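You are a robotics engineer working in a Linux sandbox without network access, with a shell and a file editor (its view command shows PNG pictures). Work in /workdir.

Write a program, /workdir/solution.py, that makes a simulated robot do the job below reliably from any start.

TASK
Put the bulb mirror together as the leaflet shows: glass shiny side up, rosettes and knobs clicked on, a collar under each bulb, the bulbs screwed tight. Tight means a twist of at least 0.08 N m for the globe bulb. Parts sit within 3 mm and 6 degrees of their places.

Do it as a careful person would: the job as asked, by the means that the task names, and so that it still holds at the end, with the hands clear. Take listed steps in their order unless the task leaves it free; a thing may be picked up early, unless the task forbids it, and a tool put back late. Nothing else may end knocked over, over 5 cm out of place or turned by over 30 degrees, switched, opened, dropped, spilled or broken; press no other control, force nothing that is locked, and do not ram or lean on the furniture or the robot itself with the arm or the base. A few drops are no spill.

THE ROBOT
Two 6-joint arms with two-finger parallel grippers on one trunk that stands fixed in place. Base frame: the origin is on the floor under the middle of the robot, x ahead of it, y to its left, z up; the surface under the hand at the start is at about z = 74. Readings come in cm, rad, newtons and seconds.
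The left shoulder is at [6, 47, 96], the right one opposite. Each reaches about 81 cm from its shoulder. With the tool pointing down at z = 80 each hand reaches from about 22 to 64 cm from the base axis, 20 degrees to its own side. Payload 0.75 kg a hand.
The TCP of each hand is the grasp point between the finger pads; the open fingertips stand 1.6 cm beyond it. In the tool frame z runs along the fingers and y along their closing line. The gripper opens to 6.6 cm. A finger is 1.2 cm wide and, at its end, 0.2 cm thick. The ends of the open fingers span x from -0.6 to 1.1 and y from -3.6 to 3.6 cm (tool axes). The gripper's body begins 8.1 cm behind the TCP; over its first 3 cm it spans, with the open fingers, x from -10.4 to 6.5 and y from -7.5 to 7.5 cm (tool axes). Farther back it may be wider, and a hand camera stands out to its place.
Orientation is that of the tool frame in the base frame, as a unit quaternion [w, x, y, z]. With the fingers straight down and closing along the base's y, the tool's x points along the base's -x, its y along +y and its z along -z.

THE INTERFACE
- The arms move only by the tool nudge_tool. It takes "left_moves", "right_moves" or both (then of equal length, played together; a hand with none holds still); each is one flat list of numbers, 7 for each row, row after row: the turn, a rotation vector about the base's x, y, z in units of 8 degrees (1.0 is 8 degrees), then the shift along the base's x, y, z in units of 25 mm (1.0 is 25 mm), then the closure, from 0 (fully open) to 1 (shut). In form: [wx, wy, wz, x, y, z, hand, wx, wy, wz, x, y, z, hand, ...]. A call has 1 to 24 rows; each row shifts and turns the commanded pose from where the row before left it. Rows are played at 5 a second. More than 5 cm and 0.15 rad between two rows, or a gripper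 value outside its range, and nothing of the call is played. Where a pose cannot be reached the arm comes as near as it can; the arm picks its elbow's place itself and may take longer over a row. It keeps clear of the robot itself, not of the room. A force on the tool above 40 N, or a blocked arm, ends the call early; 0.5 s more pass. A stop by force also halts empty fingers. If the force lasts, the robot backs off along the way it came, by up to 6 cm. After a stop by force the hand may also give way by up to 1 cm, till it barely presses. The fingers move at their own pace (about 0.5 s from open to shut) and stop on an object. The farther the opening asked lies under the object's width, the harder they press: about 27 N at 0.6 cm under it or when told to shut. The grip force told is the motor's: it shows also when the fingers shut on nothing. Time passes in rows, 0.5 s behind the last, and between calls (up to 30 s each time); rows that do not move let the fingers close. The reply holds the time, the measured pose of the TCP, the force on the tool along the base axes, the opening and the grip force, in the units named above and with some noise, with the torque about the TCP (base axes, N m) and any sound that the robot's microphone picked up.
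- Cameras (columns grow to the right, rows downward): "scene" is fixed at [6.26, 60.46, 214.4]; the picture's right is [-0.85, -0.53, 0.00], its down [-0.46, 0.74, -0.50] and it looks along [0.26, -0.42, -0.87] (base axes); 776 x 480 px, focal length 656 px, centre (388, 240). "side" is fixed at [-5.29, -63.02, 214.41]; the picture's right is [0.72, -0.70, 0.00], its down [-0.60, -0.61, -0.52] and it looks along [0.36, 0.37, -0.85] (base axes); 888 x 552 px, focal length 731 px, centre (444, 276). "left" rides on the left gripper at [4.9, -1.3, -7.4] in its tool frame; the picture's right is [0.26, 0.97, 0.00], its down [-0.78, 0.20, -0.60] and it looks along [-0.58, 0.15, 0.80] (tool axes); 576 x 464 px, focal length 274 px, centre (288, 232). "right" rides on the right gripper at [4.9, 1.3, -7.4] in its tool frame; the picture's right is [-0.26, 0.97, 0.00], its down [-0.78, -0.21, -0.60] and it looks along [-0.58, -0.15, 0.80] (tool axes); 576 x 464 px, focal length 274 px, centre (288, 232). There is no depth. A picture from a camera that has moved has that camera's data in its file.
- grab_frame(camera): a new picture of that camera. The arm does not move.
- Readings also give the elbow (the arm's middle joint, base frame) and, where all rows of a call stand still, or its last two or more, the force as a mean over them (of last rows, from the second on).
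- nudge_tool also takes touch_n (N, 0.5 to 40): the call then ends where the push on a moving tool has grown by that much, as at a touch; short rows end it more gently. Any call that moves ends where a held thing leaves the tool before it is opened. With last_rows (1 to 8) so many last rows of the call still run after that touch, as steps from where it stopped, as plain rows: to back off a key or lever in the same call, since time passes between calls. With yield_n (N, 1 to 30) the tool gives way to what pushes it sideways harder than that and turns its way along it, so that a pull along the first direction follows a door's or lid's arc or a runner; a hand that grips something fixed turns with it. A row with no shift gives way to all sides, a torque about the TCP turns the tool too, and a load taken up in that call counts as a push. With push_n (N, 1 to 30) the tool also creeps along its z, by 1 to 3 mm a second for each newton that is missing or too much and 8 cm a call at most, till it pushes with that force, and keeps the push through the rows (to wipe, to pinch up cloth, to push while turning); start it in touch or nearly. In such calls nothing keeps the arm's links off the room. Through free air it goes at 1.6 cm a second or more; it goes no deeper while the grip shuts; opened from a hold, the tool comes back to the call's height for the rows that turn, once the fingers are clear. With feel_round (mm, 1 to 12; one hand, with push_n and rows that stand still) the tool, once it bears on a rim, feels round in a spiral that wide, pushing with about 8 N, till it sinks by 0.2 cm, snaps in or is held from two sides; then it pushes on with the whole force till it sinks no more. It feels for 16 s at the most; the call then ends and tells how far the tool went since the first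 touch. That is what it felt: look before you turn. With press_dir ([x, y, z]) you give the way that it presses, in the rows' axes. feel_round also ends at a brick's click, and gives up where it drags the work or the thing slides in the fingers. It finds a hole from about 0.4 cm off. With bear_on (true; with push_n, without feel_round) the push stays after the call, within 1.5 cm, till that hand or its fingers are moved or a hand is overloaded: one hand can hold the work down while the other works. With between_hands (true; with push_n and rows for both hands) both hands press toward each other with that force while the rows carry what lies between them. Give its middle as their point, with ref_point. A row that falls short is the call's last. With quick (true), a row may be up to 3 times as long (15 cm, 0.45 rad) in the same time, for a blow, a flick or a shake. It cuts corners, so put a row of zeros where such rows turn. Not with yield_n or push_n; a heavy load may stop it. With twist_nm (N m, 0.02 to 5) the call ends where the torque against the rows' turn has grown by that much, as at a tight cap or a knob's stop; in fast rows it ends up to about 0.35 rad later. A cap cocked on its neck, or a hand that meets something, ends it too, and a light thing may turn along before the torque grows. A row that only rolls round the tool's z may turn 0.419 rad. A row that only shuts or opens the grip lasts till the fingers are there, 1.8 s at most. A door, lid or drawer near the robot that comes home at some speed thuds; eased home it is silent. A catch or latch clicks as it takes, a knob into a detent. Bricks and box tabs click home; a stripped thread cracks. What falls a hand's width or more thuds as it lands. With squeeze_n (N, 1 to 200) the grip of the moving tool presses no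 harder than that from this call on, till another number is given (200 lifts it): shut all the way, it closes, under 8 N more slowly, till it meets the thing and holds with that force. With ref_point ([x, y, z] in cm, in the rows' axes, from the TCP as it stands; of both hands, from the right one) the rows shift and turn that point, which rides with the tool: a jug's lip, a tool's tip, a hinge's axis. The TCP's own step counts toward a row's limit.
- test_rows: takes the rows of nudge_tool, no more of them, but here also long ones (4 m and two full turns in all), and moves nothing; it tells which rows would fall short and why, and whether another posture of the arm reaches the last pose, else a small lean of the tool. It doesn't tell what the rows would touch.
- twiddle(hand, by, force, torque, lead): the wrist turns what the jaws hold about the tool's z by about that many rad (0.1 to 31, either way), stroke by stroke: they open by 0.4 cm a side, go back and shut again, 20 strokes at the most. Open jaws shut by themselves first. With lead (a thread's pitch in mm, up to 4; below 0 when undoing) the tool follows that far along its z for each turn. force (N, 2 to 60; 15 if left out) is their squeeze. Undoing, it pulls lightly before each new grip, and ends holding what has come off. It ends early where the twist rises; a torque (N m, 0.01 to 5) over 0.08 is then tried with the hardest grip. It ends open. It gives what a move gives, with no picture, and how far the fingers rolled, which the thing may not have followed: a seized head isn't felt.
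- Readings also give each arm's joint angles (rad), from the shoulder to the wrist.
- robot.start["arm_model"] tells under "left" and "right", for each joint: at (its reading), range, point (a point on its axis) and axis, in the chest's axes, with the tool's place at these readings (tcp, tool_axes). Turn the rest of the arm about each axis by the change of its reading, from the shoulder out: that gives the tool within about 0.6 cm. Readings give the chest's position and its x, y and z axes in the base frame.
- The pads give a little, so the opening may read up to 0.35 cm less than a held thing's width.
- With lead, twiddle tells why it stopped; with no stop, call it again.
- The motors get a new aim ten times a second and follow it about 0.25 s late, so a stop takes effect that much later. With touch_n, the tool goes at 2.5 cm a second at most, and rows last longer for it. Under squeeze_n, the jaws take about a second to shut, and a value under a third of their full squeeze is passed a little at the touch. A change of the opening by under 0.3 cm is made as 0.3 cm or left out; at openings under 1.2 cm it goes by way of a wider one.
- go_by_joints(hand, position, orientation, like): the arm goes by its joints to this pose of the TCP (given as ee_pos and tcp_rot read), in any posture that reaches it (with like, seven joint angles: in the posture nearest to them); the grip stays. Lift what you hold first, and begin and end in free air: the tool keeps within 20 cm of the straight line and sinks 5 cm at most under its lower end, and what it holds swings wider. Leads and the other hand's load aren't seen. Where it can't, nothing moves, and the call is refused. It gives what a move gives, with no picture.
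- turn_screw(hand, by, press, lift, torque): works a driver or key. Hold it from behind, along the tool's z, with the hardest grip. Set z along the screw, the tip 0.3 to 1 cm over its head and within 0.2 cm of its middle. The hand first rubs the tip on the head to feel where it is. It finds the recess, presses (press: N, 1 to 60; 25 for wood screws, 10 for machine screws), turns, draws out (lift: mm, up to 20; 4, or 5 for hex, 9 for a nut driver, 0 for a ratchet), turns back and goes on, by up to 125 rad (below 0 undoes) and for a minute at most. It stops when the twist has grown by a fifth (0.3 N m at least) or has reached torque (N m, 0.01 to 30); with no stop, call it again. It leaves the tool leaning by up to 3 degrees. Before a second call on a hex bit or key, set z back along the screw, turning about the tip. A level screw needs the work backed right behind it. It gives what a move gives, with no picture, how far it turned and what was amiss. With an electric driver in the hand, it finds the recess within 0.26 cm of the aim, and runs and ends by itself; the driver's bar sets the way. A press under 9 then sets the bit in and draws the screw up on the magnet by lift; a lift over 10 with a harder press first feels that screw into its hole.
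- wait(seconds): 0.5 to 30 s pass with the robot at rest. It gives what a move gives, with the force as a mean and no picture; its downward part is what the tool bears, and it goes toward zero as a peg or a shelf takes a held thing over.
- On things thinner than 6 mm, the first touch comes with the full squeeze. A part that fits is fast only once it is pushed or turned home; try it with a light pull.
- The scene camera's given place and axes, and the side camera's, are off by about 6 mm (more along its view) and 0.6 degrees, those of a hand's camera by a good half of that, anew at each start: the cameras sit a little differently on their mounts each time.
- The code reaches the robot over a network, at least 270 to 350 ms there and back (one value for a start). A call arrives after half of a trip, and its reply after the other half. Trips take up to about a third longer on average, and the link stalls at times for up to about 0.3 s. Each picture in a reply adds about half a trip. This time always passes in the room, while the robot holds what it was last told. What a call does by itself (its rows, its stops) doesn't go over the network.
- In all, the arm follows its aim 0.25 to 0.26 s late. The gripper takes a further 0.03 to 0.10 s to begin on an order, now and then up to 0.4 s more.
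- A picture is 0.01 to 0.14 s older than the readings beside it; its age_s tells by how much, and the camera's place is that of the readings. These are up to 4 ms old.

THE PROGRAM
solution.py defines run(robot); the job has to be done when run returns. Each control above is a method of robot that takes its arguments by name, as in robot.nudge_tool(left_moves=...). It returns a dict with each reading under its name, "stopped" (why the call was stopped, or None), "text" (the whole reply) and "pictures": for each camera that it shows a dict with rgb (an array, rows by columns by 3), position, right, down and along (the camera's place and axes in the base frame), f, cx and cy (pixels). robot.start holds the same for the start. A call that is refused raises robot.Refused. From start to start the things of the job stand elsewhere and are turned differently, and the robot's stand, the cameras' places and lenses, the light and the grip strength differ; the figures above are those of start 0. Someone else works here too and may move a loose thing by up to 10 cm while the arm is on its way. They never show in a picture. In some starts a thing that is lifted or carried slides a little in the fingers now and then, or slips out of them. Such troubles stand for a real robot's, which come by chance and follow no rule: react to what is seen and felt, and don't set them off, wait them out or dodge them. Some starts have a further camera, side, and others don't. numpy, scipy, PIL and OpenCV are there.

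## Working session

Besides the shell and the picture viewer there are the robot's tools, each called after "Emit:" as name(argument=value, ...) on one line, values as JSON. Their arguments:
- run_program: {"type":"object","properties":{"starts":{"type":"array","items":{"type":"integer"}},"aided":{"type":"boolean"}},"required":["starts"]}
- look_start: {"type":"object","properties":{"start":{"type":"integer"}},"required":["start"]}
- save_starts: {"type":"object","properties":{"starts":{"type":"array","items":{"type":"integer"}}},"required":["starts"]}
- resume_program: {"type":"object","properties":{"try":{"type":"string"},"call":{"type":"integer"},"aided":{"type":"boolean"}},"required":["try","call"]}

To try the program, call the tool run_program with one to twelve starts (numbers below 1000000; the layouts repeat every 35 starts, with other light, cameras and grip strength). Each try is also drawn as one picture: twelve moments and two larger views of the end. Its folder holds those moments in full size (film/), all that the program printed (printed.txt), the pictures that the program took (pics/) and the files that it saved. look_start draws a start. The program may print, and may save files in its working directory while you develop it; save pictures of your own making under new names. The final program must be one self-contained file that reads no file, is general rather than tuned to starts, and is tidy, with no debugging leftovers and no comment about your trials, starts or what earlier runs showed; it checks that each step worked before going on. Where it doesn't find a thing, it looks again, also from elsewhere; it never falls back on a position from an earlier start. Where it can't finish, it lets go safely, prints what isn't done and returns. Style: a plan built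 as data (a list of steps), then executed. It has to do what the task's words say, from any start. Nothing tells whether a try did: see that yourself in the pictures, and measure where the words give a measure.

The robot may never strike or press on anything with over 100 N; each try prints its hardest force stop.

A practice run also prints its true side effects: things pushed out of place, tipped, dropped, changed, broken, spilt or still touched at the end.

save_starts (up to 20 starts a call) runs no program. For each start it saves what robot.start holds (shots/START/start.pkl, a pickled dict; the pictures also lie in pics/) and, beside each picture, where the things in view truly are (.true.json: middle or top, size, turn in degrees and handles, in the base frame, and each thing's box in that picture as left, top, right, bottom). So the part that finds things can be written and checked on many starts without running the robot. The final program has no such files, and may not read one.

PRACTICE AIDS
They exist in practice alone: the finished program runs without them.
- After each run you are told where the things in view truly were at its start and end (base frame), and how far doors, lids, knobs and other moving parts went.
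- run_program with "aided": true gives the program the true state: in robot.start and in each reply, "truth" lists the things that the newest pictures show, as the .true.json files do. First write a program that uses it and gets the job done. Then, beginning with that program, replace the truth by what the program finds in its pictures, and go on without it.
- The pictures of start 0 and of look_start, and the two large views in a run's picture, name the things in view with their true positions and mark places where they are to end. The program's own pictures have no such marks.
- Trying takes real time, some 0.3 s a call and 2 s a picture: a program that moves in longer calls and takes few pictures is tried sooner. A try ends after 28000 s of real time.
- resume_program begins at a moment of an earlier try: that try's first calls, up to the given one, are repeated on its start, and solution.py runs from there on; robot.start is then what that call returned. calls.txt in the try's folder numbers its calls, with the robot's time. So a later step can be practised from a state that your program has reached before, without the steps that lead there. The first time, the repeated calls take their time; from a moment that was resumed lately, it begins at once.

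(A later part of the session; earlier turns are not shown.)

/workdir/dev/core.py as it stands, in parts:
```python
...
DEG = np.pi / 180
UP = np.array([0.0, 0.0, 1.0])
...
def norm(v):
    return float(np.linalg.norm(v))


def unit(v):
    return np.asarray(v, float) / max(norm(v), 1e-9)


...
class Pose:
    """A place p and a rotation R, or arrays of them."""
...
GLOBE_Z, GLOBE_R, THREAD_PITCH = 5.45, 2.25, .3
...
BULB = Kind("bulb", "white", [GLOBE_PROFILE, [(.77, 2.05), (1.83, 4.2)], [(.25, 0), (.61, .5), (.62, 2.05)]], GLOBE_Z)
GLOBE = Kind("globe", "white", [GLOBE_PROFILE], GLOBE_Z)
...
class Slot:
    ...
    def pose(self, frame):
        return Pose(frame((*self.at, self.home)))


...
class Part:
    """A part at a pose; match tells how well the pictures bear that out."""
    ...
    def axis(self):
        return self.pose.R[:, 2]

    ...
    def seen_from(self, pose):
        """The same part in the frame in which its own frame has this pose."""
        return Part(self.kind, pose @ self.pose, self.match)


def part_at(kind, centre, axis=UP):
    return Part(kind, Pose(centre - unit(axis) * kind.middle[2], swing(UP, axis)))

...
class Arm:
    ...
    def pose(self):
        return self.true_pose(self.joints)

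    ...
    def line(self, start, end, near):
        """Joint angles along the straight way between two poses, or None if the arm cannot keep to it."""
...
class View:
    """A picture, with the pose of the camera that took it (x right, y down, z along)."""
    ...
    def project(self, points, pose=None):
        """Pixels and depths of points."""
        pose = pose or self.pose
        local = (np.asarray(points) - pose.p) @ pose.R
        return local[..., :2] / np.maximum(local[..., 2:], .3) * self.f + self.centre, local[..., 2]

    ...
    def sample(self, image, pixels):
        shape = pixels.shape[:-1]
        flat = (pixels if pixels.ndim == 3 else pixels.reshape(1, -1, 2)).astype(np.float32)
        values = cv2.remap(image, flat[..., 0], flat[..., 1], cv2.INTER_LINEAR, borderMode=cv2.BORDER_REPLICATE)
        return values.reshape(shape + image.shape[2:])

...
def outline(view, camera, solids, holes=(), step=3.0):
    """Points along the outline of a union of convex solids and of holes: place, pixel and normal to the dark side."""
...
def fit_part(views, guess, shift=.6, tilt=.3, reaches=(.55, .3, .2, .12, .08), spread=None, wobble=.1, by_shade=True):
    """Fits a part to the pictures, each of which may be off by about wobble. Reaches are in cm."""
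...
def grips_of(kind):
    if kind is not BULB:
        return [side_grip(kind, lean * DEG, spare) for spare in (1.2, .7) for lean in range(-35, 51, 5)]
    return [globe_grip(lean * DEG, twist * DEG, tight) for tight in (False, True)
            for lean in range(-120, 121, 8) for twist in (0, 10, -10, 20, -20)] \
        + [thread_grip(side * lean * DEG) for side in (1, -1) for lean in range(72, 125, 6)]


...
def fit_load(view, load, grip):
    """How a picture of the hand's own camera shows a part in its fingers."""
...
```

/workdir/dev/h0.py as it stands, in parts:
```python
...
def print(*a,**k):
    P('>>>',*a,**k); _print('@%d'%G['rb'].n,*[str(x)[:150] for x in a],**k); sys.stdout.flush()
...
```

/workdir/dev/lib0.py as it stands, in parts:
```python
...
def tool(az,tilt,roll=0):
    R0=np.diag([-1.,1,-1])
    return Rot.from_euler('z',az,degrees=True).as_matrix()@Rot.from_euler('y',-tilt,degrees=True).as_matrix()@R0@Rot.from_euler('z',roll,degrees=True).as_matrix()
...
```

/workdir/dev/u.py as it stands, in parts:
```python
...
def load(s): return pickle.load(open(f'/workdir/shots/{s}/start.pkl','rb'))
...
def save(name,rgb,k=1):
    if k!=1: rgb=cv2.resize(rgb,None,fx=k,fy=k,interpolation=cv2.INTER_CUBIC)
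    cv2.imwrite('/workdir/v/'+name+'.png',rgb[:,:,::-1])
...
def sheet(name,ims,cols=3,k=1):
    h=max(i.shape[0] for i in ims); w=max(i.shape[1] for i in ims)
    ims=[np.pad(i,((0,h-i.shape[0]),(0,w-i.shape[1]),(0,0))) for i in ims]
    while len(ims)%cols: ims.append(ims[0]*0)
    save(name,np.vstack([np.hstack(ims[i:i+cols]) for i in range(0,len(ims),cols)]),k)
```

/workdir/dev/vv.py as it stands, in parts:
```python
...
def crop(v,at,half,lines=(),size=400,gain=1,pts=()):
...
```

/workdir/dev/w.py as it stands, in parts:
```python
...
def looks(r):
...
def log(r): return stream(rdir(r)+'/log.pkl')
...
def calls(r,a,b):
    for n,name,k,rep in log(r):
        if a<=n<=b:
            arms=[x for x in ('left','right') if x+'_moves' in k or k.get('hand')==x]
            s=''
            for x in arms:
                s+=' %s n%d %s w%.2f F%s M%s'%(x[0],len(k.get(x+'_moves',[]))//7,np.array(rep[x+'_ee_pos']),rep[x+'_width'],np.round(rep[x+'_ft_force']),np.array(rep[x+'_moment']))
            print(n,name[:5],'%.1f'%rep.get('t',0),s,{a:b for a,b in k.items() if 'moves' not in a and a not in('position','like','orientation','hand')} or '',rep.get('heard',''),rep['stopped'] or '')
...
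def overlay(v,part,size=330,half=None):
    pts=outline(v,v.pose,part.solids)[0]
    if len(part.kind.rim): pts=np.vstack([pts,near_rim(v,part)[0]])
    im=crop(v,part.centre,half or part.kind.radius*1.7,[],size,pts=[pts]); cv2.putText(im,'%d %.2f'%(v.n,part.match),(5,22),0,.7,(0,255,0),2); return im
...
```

```bash
cd /workdir/dev; cat > q9.py <<'E'
from w import *
ims=[]
for r in ('27_38','27_64','27_46','27_43'):
  V=[v for v in looks(r) if v.load and 'knob' in v.load.kind.name]
  for v in V[1::3]:
        v.hidden[:]=False; s=fit_load(v,v.load,grips_of(v.load.kind)[0]); ims.append(overlay(v,s.seen_from(v.tool),size=400,half=2.3))
sheet('a',ims,4)
E
python3 q9.py
```

```text
(no output)
```

View /workdir/v/a.png

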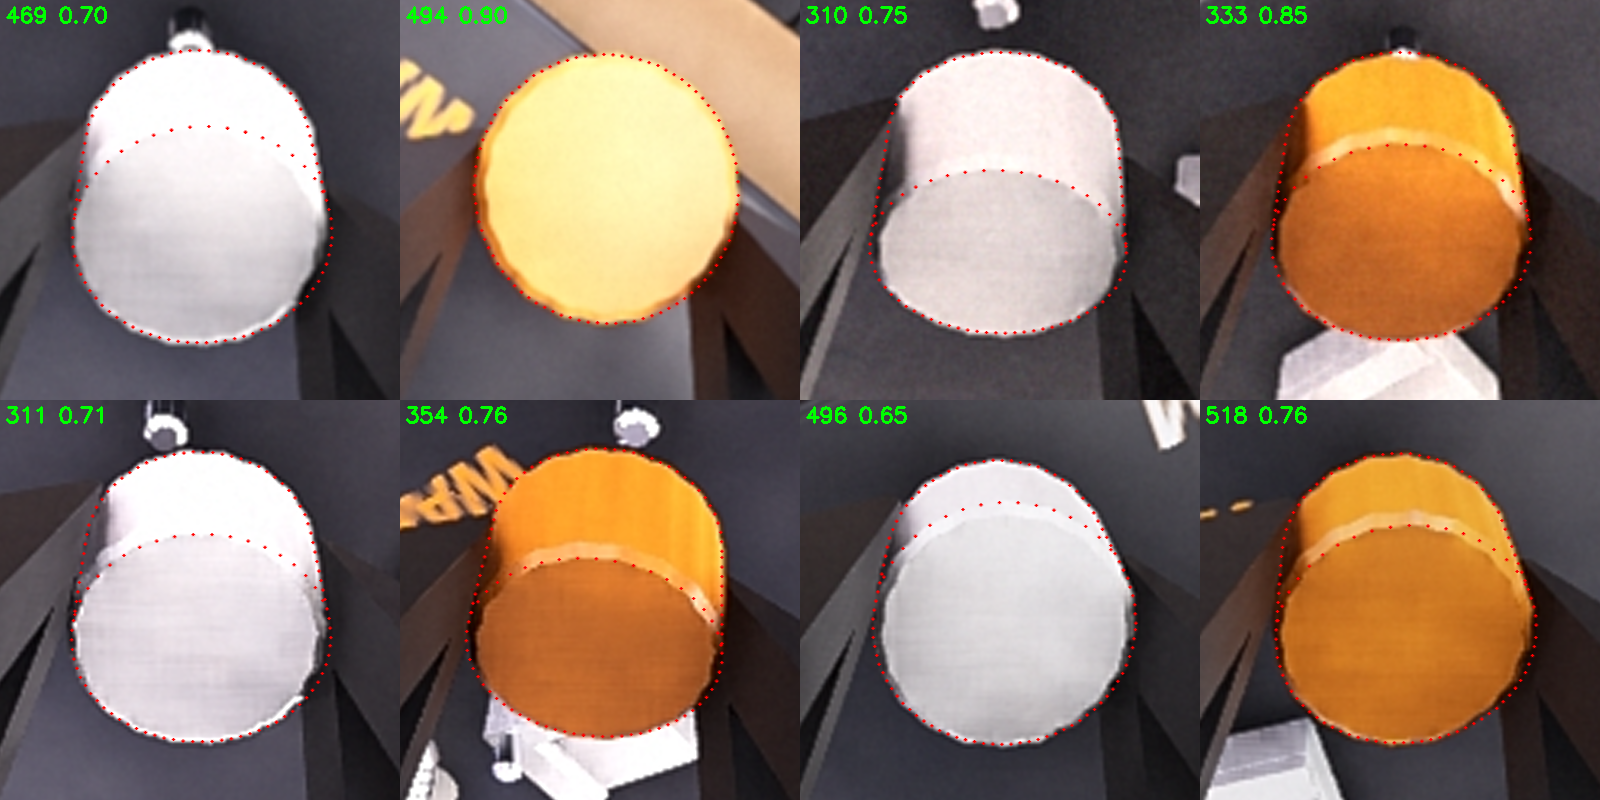

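```bash
cd /workdir; f(){ sed -n "/$2/,/$3/p" runs/027_start$1/detail.txt | grep -v "regs" | cut -c1-230 | sed 's/  */ /g'; }; echo 57; f 57 '#16' '#18' | head -30; f 57 '#26' 'zzz' | head -8; echo 46; f 46 '#26' '#28' | head -32;  f 46 '#30' 'zzz' | grep -v "at " | head -20; echo 64; f 64 '#26' '#28'; cd dev; python3 -c "
from w import *
for r in ('27_38',):
  last={}
  for n,c,k,rep in log(r):
    if 240<n<256 and rep.get('truth'): print(n,c,[t['centre'] for t in rep['truth'] if 'globe' in t['name'] and t['centre'][1]<-25],rep.get('heard'))
calls('27_38',248,253)"
```

```text
57
#16 call 65 t 114 set in the bulb at (11.0, 14.8)
 closer bulb [ 54.2 -15.2 80.3] m0.73 -> [ 54.1 -15.3 80.3] m1.00
 hop right [ 54.2 -21.9 80.3] m0.84 lean 24 tw 0 open 5.7 -> [41.5 -5.4 78.4] cost 3.2 @69
 m0.80 again [-0.1 -0.2 0.3] 0 truth[-2 0 1] t0
 load 0.75 [ 0.03 -0.01 0.03] lean 8 y -1 truth[1 3 1] t2
 load 0.68 [ 0.03 -0.02 0.05] lean 9 y 2 reg truth[ 2 3 -1] t16
 load 0.76 [ 0.03 -0.02 0.04] lean 10 y 3 reg truth[2 3 0] t15
 in c[3.1 3.1 8.8] F[ 2.9 -1.2 -27.5] : it sank and bears again, or i F 2.0 
>>> set_in bulb False 
 load 0.67 [-0.24 -0.02 -0.48] lean -9 y 5 truth[12 14 -7] t62
 load 0.71 [-0.23 -0.01 -0.48] lean -7 y 2 truth[ 9 12 -13] t81
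 in c[ 2.6 -1.3 12.8] c[-1.3 -0.6 14.2] c[1.3 2. 3.4] c[ 3.1 3.6 -1.1] F -0.3 
 hop left [41.4 -5.4 83.8] m1.00 lean 24 tw 0 open 5.7 -> goal cost 0.1 @98
 m0.11>>> set in the bulb at (11.0, 14.8): the bulb is no longer where it was
 closer bulb [ 54.2 -15.3 80.3] m0.77 -> [ 54.1 -15.3 80.3] m1.00
 search bulb ['[ 69.9 -32.7 76.4] t72 a-167 m0.91', '[ 72.8 -19.8 76.7] t70 a123 m0.89', '[ 50.3 -36.8 76.3] t71 a-149 m0.86', '[ 66.6 -15.1 76.3] t72 a82 m0.84', '[ 40.9 -14.2 77.2] t100 a6 m0.79', '[ 54.1 -15.3 80.3] m1.0
#16 call 130 t 272 set in the bulb at (11.0, 14.8)
 hop right [ 54.1 -15.3 80.3] m1.00 lean 24 tw 0 open 5.7 -> [41.5 -5.4 78.4] cost 3.2 @130
 m0.80 again [0.4 0.2 0.8] 0 truth[-2 0 1] t0
 load 0.83 [ 0.33 -0.02 0.27] lean 5 y -4 reg truth[2 3 2] t2
 load 0.79 [ 0.33 -0.02 0.28] lean 9 y -4 reg truth[1 4 0] t19
 load 0.80 [ 0.33 -0.02 0.28] lean 9 y -1 reg truth[1 4 0] t16
 in c[-1.5 1.4 14.1] c[-0.6 -0.6 14.7] c[-2.4 -5.2 1. ] F 1.5 
 hop left [41.5 -5.3 83.8] m1.00 lean 24 tw 0 open 5.7 -> goal cost 0.1 @148
 m0.23>>> set in the bulb at (11.0, 14.8): the bulb is no longer where it was
 closer bulb [ 40.9 -10.8 76.8] t76 a27 m0.73 -> [ 40.9 -10.8 77. ] t73 a26 m1.00
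 search bulb ['[ 72.8 -19.7 76.7] t70 a123 m0.88', '[ 50.3 -36.8 76.4] t71 a-149 m0.87', '[ 66.6 -15. 76.4] t72 a82 m0.86', '[ 69.9 -32.7 76.4] t71 a-167 m0.86', '[ 40.1 -18.3 77.2] t71 a0 m0.81', '[ 40.9 -10.8 77. ] t73 a
#16 call 179 t 384 set in the bulb at (11.0, 14.8)
 hop right [ 50.3 -36.8 76.4] t71 a-149 m0.87 lean 32 tw -10 open 5.7 -> [41.5 -5.4 78.4] cost 5.0 @179
 m0.80 again [-0.3 -1.6 1.5] 1 truth[-2 -1 3] t71
#26 call 354 t 753 set in the bulb at (-6.0, -14.8)
 hop right [ 72.8 -19.7 76.7] t70 a123 m0.88 lean 72 tw 0 open 5.2 -> goal cost 10.3 @354
 hop right [ 72.8 -19.7 76.7] t70 a123 m0.88 lean 72 tw 0 open 5.2 -> goal cost 10.3 @354
 m0.65 again [ 2.7 -0.8 -1.6] 1 truth[-2 -2 2] t71
>>> set in the bulb at (-6.0, -14.8): the right arm cannot reach [ 73. -20. 77.]
 search bulb ['[ 72.8 -19.7 76.7] t70 a123 m0.89']
#26 call 386 t 835 set in the bulb at (-6.0, -14.8)
 hop right [ 72.8 -19.7 76.7] t70 a123 m0.89 lean 72 tw 0 open 5.2 -> goal cost 10.1 @386
46
#26 call 246 t 488 set in the bulb at (-6.0, -14.8)
 hop right [ 75. -21.6 76.3] t73 a-18 m0.83 lean 96 tw 0 open 2.6 -> [ 58.2 -26.5 75.3] cost 21.0 @246
 hop right [ 75. -21.6 76.3] t73 a-18 m0.83 lean 112 tw -5 open 6.6 -> [ 50.8 -24.5 75.3] cost 19.6 @246
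 m0.72 again [-0.9 0.2 0.3] 1 truth[-1 2 2] t71
 load 0.61 [0.37 0. 1.43] lean 114 y -2 truth[0 0 1] t70
 load 0.65 [0.44 0.01 1.41] lean 119 y -3 truth[-2 3 3] t69
 closer bulb [ 56. -24.5 77.1] t71 a0 m0.00 -> [ 56.1 -24.5 77.3] t70 a2 m1.00
 hop right [ 56.1 -24.5 77.3] t70 a2 m1.00 lean 64 tw 0 open 5.7 -> goal cost 1.6 @265
 m0.70 again [ 0.4 0. -0. ] 0 truth[0 0 2] t71
 load 0.64 [0.24 0.02 0.12] lean 64 y 1 truth[-1 -1 0] t70
 load 0.58 [ 0.21 -0. 0.25] lean 59 y 0 truth[ 1 -2 0] t2
 load 0.62 [0.26 0.02 0.16] lean 59 y 2 truth[ 0 -1 0] t6
 in c[ 5.9 -1.1 8.4] F[ -3. 10.8 -14.8] : it sank and bears again, or i F -0.2 
>>> set_in bulb False 
 load 0.56 [0.11 0. 0.18] lean 71 y 1 truth[ 1 -1 0] t19
 load 0.52 [0.1 0.01 0.18] lean 72 y 1 truth[ 1 -2 0] t6
 in c[3.2 2.2 9.8] F[ -8.2 3.5 -16.4] : it sank and bears again, or i F 1.7 
>>> set_in bulb False 
 load 0.40 [-0.08 -0.01 0.16] lean 67 y 3 truth[ 6 -7 -1] t22
 load 0.46 [-0.1 -0.01 0.17] lean 75 y 3 truth[ 3 -4 -2] t27
 in c[ 0.2 -0.9 14.4] c[1.2 1.3 2.9] c[ 2. 3.6 -2.1] F 1.4 
#28 call 300 t 606 click on the white knob at (-12.0, 4.5)
#26 call 435 t 886 set in the bulb at (-6.0, -14.8)
 hop None @435
 hop None @435
>>> set in the bulb at (-6.0, -14.8): no bulb is within reach
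 search bulb []
#26 call 494 t 1033 set in the bulb at (-6.0, -14.8)
 hop None @494
 hop None @494
>>> set in the bulb at (-6.0, -14.8): no bulb is within reach
 closer bulb [77.1 15.2 76.3] t83 a-87 m0.51 -> None
#30 call 366 t 726 check the mirror
>>> check the mirror: not in place: bulb
 closer bulb [ 86.3 -45.5 76. ] t126 a-178 m0.52 -> None
 search bulb []
 hop None @435
 hop None @435
 search bulb []
 hop None @494
 hop None @494
 closer bulb [77.1 15.2 76.3] t83 a-87 m0.51 -> None
 search bulb []
 hop None @553
 hop None @553
#end call 553
>>> left [26, 30] cpu 157
64
#26 call 254 t 522 set in the bulb at (-6.0, -14.8)
 hop None @254
 hop None @254
>>> set in the bulb at (-6.0, -14.8): no bulb is within reach
 closer bulb [ 66.6 -15.4 80.3] m0.77 -> [ 66.5 -15.4 80.3] m1.00
 search bulb ['[ 66.5 -15.4 80.3] m1.00']
#26 call 282 t 596 set in the bulb at (-6.0, -14.8)
 hop right [ 66.5 -15.4 80.3] m1.00 lean 40 tw 0 open 5.7 -> goal cost 0.6 @282
 m0.81 again [0.9 0.4 0.6] 0 truth[1 0 1] t0
 load 0.66 [0.28 0.03 0.22] lean 38 y 0 truth[3 0 0] t1
 load 0.74 [0.36 0.05 0.15] lean 35 y 1 reg truth[2 0 1] t2
 load 0.73 [0.34 0.05 0.18] lean 35 y 1 reg truth[1 0 1] t5
 in c[1. 2. 5.1] c[1.1 3.2 1.8] F 5.4 
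#28 call 299 t 627 click on the white knob at (-12.0, 4.5)
241 nudge_tool [[66.4, -34.9, 75.7], [44.2, -34.4, 75.7]] None
242 grab_frame [[66.4, -34.9, 75.7], [44.2, -34.4, 75.7]] None
243 nudge_tool [[66.4, -34.9, 75.7], [44.2, -34.4, 75.7]] None
244 nudge_tool [[66.4, -34.9, 75.7], [44.2, -34.4, 75.7]] None
245 nudge_tool [[66.4, -34.9, 75.7], [44.2, -34.4, 75.7]] None
246 nudge_tool [[66.4, -34.9, 75.7], [44.2, -34.4, 75.7]] None
247 nudge_tool [[66.4, -34.9, 75.7], [44.2, -34.4, 75.7]] None
248 nudge_tool [[66.4, -34.9, 75.7], [44.2, -34.4, 75.7]] None
249 nudge_tool [[66.4, -34.9, 75.7], [44.2, -34.4, 75.7]] None
250 nudge_tool [[66.4, -34.9, 75.7], [44.2, -34.4, 75.7]] None
251 nudge_tool [[66.4, -34.9, 75.7], [40.6, -40.9, 75.9]] thud
252 nudge_tool [[66.4, -34.9, 75.7], [45.5, -49.5, 75.7]] None
253 grab_frame [[66.4, -34.9, 75.7], [41.7, -47.8, 75.7]] None
254 nudge_tool [[66.4, -34.9, 75.7], [47.2, -39.6, 75.7]] None
255 nudge_tool [[66.4, -34.9, 75.7], [48.3, -40.1, 75.7]] None
248 nudge 544.2  l n3 [50.22 23.01 83.5 ] w5.66 F[ 1. -1.  0.] M[-0.04  0.   -0.04] {'squeeze_n': 200}  
249 nudge 546.4  l n6 [49.53 23.77 88.56] w5.66 F[-1. -0. -3.] M[-0.01 -0.05 -0.02]   
250 nudge 554.2  l n13 [ 23.85  55.33 105.26] w5.66 F[2. 1. 1.] M[-0.02 -0.05  0.  ]   
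251 nudge 560.1  r n24 [ 42.17 -34.74  83.49] w5.74 F[1. 0. 1.] M[-0.01  0.03  0.07]  thud 
252 nudge 561.4  r n2 [ 42.17 -33.97  82.39] w5.74 F[-0. -1.  0.] M[-0.01  0.02  0.06]   
253 grab_ 0.0  {'camera': 'right'}  
```

```bash
cd /workdir/dev; cat > q10.py <<'E'
from w import *
import glob
D=[]
for d in sorted(glob.glob('/workdir/runs/02[3-7]_start*')):
    r=d.split('/')[-1]
    for v in looks(r):
        if v.load and v.load.kind is BULB and v.truth:
            c=v.tool(v.load.pose((0,0,BULB.height/2))); T=[t for t in v.truth if 'globe' in t['name']]
            if not T: continue
            t=min(T,key=lambda t:norm(t['centre']-c))
            D.append(dict(r=r[1:3]+'_'+r[9:],n=v.n,rgb=v.rgb,f=v.f,c=v.centre,pose=(v.pose.p,v.pose.R),tool=(v.tool.p,v.tool.R),load=(v.load.pose.p,v.load.pose.R),w=v.opening,t=t,reg=v.registered))
pickle.dump(D,open('/tmp/inhand.pkl','wb')); print(len(D))
E
python3 q10.py; python3 -c "
from w import *
ims=[]
for r,ns in (('27_46',range(268,292)),('27_43',range(357,367))):
  for v in looks(r):
    if v.load and v.n in ns:
        v.hidden[:]=False; s=fit_load(v,v.load,grips_of(BULB)[0]).seen_from(v.tool)
        im=crop(v,s.pose((0,0,2.2)),3.4,[],330,pts=[outline(v,v.pose,s.solids)[0][::2]]); cv2.putText(im,'%d %.2f'%(v.n,s.match),(5,22),0,.7,(0,255,0),2); ims.append(im)
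sheet('a',ims,4)"
```

```text
282
```

View /workdir/v/a.png

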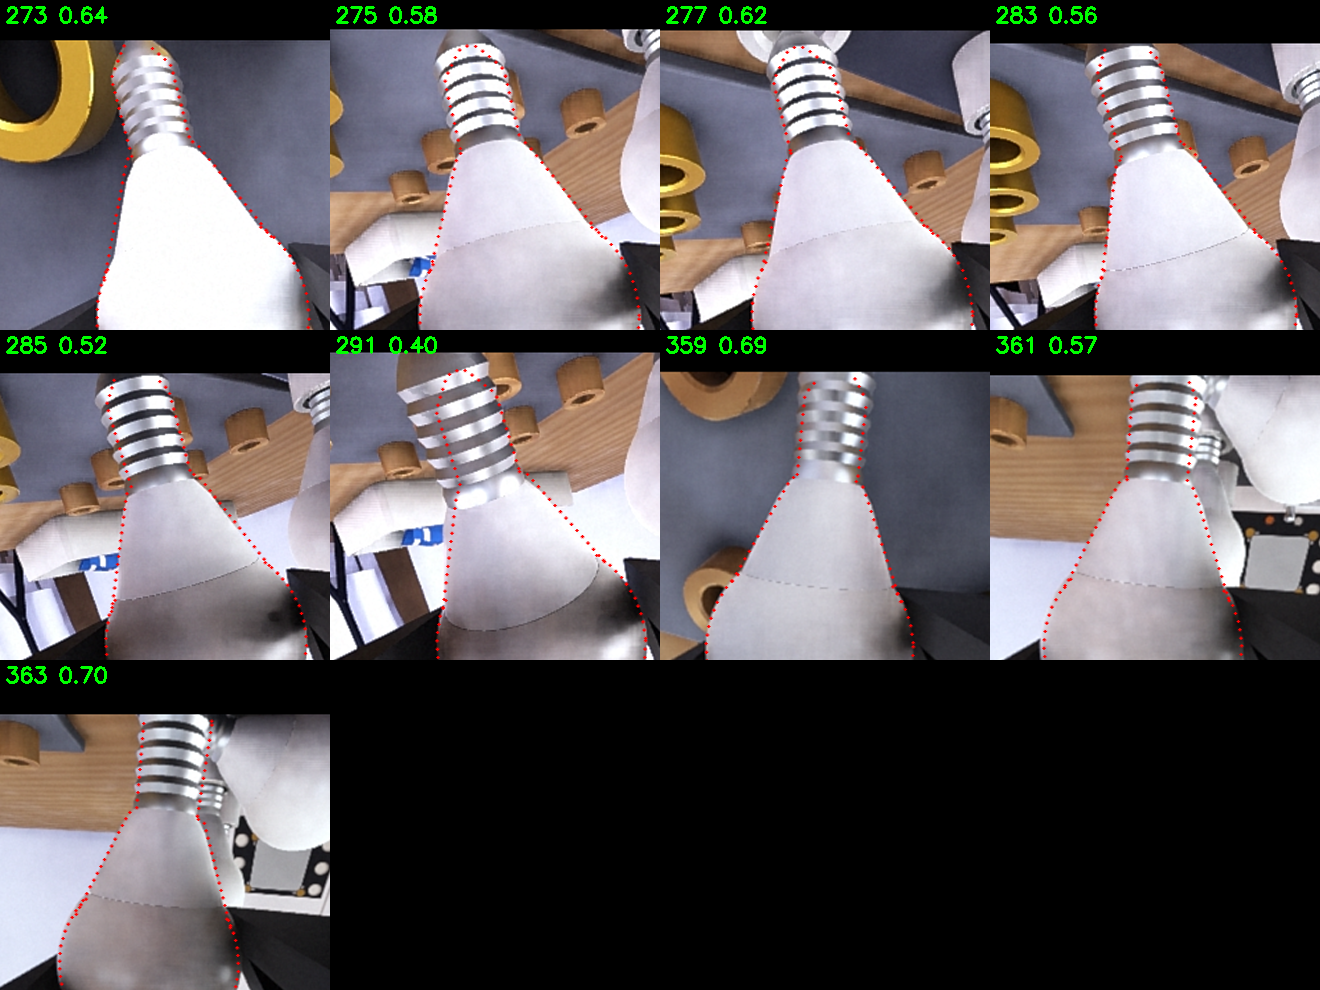

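```bash
cd /workdir/dev; cat > ih.py <<'E'
from w import *
def inhand():
    out=[]
    for d in pickle.load(open('/tmp/inhand.pkl','rb')):
        p,R=d['pose']; c=d['c']
        v=View(dict(rgb=d['rgb'],f=d['f'],cx=c[0]+.5,cy=c[1]+.5,position=p,right=R[:,0],down=R[:,1],along=R[:,2]))
        v.tool=Pose(*d['tool']); v.load=Part(BULB,Pose(*d['load'])); v.r=d['r']; v.n=d['n']; v.t=d['t']; v.opening=d['w']; v.registered=d['reg']; out.append(v)
    return out
def lean_in(held): return np.arctan2(-held.axis[0],-held.axis[2])/DEG
E
cat > q11.py <<'E'
from ih import *
V=inhand(); print(V[0].t); ims=[]
for v in V:
    L=lean_in(v.load)
    if v.t['tilt']<=1 and v.opening>4 and 38<L<60 and v.registered:
        g=fit_part([v],Part(GLOBE,v.tool@v.load.pose),shift=.2,tilt=.001,wobble=.01,reaches=(.3,.2,.12,.08,.06),by_shade=False)
        c=g.centre; ray=unit(c-v.pose.p); side=unit(np.cross(ray,UP))
        hs=np.arange(-.6,5.6,.0125); ss=np.arange(-2,2,.0125)
        P=c+(hs[:,None,None]-GLOBE_Z)*UP+ss[None,:,None]*side
        im=v.sample(v.rgb,v.project(P)[0]).copy()
        b=part_at(BULB,c,UP)
        for p in outline(v,v.pose,b.solids,step=2)[0]:
            r=p-v.pose.p; n=np.cross(UP,side); q=v.pose.p+r*((c-v.pose.p)@n)/(r@n)
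            cv2.circle(im,(int(((q-c)@side+2)/.0125),int((q[2]-c[2]+GLOBE_Z+.6)/.0125)),1,(255,0,0),-1)
        cv2.putText(im,'%s %d L%d'%(v.r,v.n,L),(5,490),0,.6,(0,255,0),2); ims.append(im)
print(len(ims)); sheet('a',ims[::max(1,len(ims)//10)][:10],5)
E
python3 q11.py
```

```text
{'name': 'globe bulb', 'centre': [49.8, -37.7, 82.0], 'size': [4.5, 4.5, 7.7], 'yaw': -90.0, 'tilt': 0, 'foot_top_z': [78.1, 85.8]}
23
```

View /workdir/v/a.png

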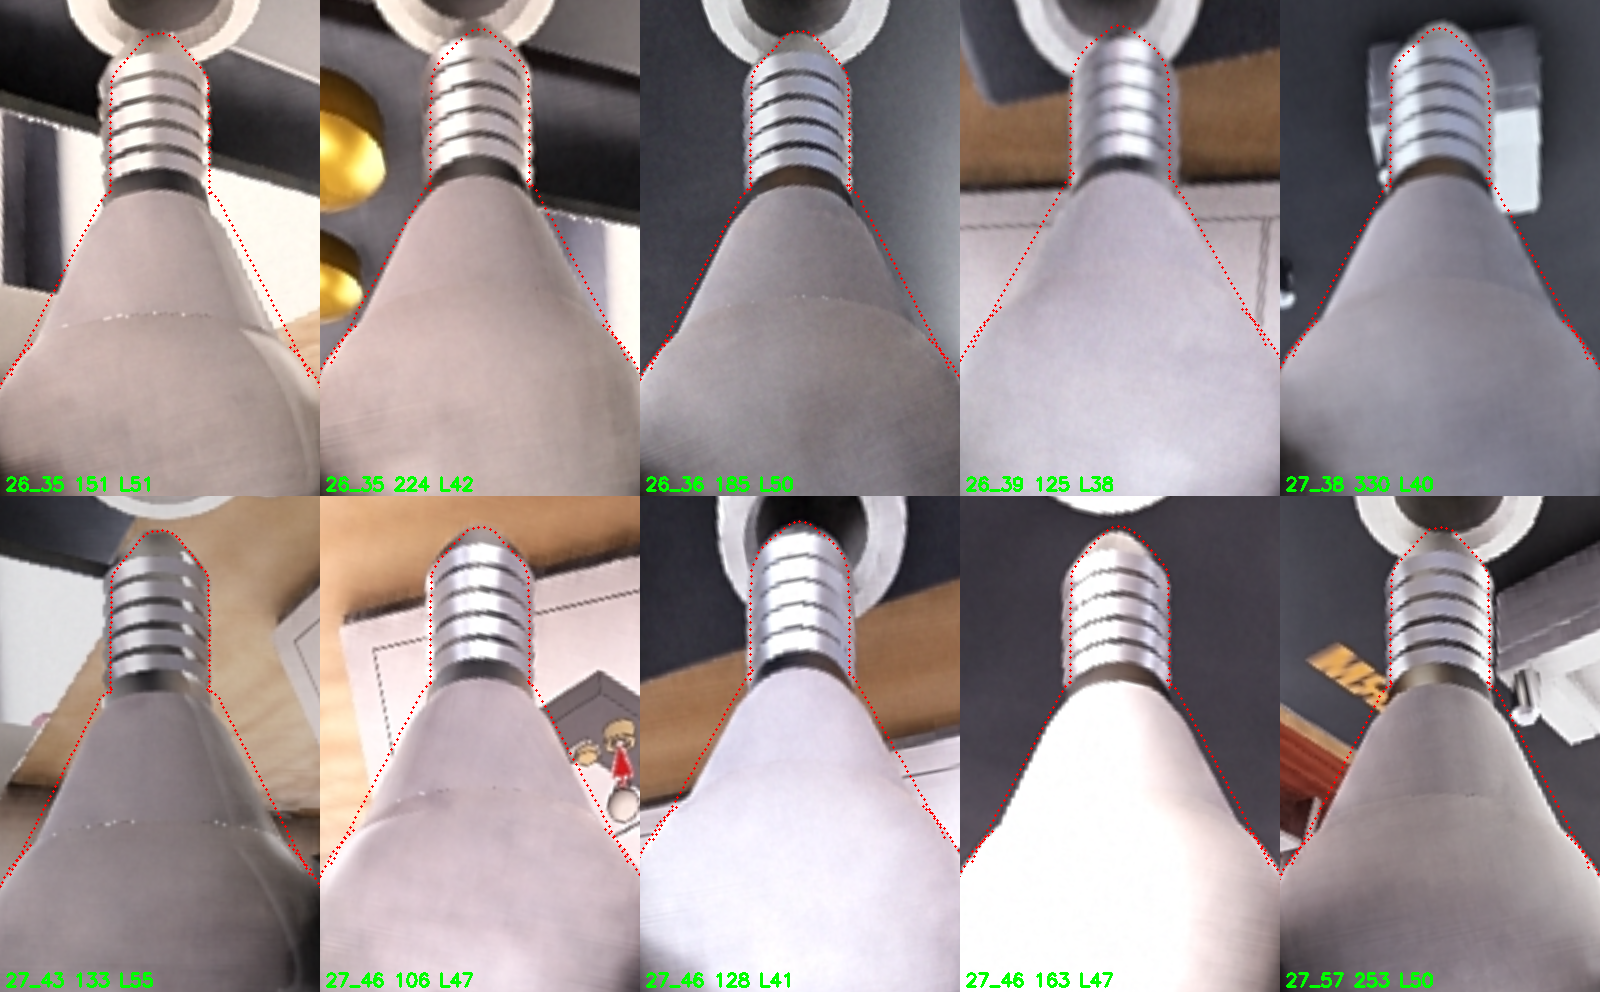

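```bash
cd /workdir/dev; cat > q12.py <<'E'
from ih import *
V=inhand(); cols=[]
for v in V:
    L=lean_in(v.load)
    if v.t['tilt']<=1 and v.opening>4 and 20<L<70 and v.registered:
        g=fit_part([v],Part(GLOBE,v.tool@v.load.pose),shift=.2,tilt=.001,wobble=.01,reaches=(.3,.2,.12,.08,.06),by_shade=False)
        c=g.centre; ray=unit(c-v.pose.p); side=unit(np.cross(ray,UP)); front=np.cross(side,UP); front*=-np.sign(front@ray)
        hs=np.arange(-.2,3,.005); az=np.linspace(-50,50,40)*DEG
        P=c+(hs[:,None,None]-GLOBE_Z)*UP+.68*(np.cos(az)[:,None]*front+np.sin(az)[:,None]*side)
        im=v.sample(v.rgb,v.project(P)[0]).copy(); cv2.putText(im,'%d'%L,(5,630),0,.6,(0,255,0),2); cols.append((L,im))
cols.sort(key=lambda c:c[0]); im=np.hstack([c[1] for c in cols[::max(1,len(cols)//36)]])
for h in np.arange(0,3,.5): cv2.line(im,(0,int((h+.2)/.005)),(im.shape[1],int((h+.2)/.005)),(255,0,0),1)
print(len(cols)); Image.fromarray(im).save('/workdir/v/a.png')
E
python3 q12.py
```

```text
83Traceback (most recent call last):
  File "/workdir/dev/q12.py", line 13, in <module>
    print(len(cols)); Image.fromarray(im).save('/workdir/v/a.png')
                      ^^^^^
NameError: name 'Image' is not defined
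```

View /workdir/v/a.png

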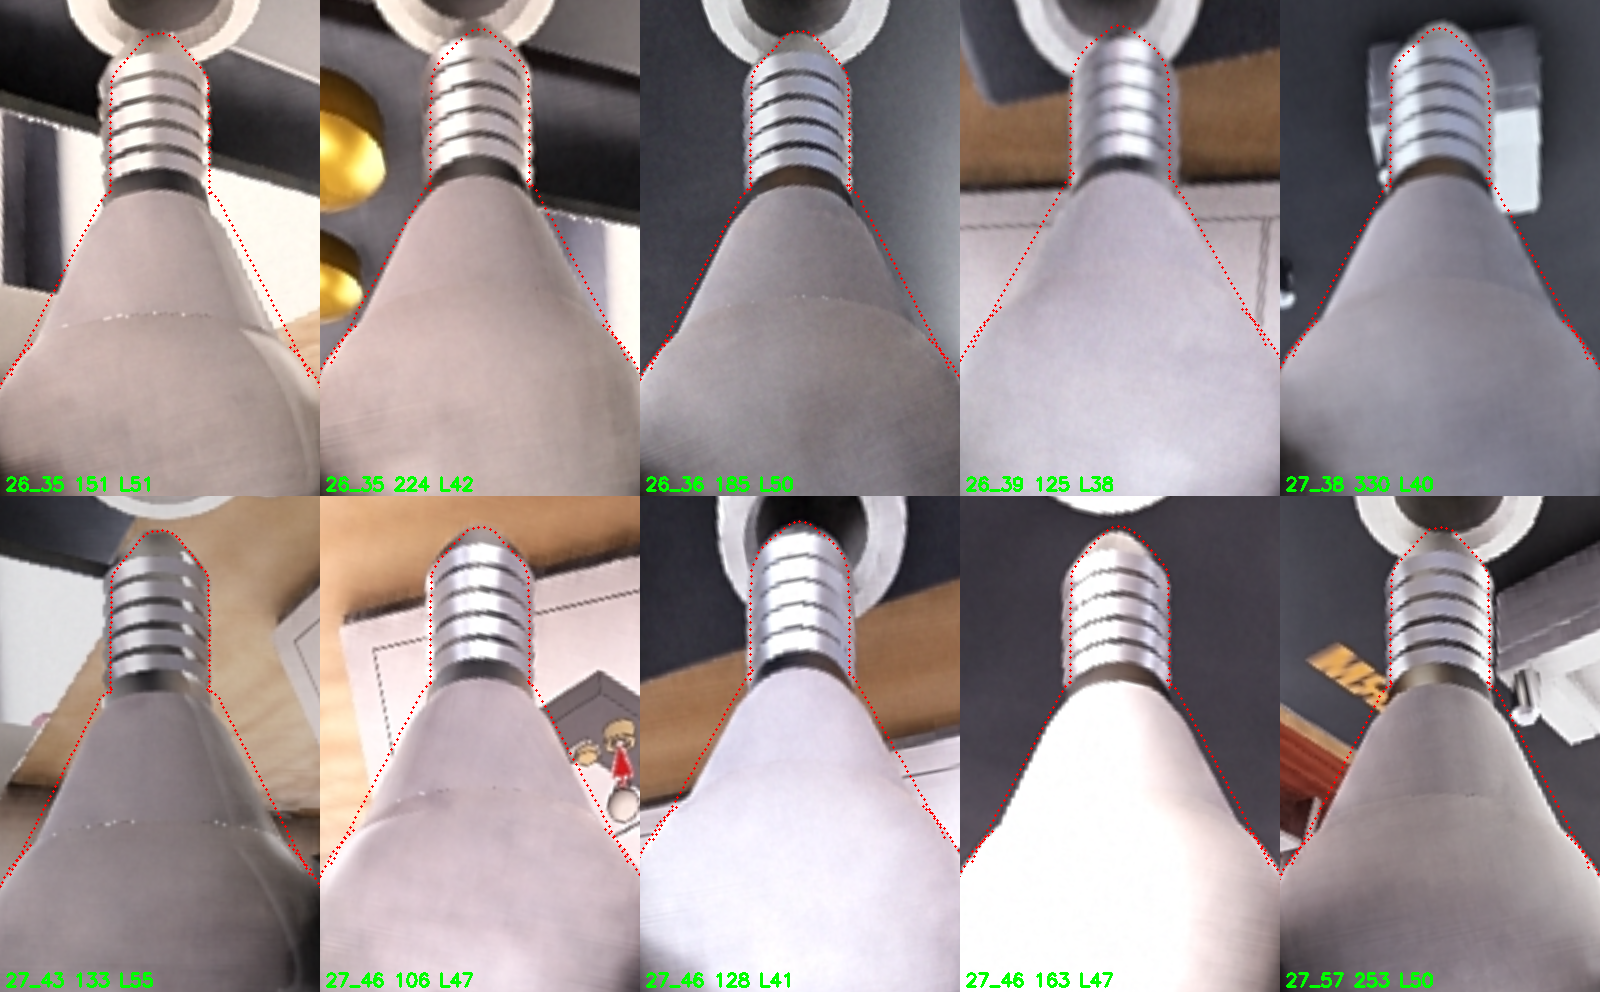

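```bash
cd /workdir/dev; sed -i 's/Image.fromarray(im).save(.\/workdir\/v\/a.png.)/cv2.imwrite("\/workdir\/v\/a.png",im[...,::-1])/' q12.py; python3 q12.py
```

```text
83
```

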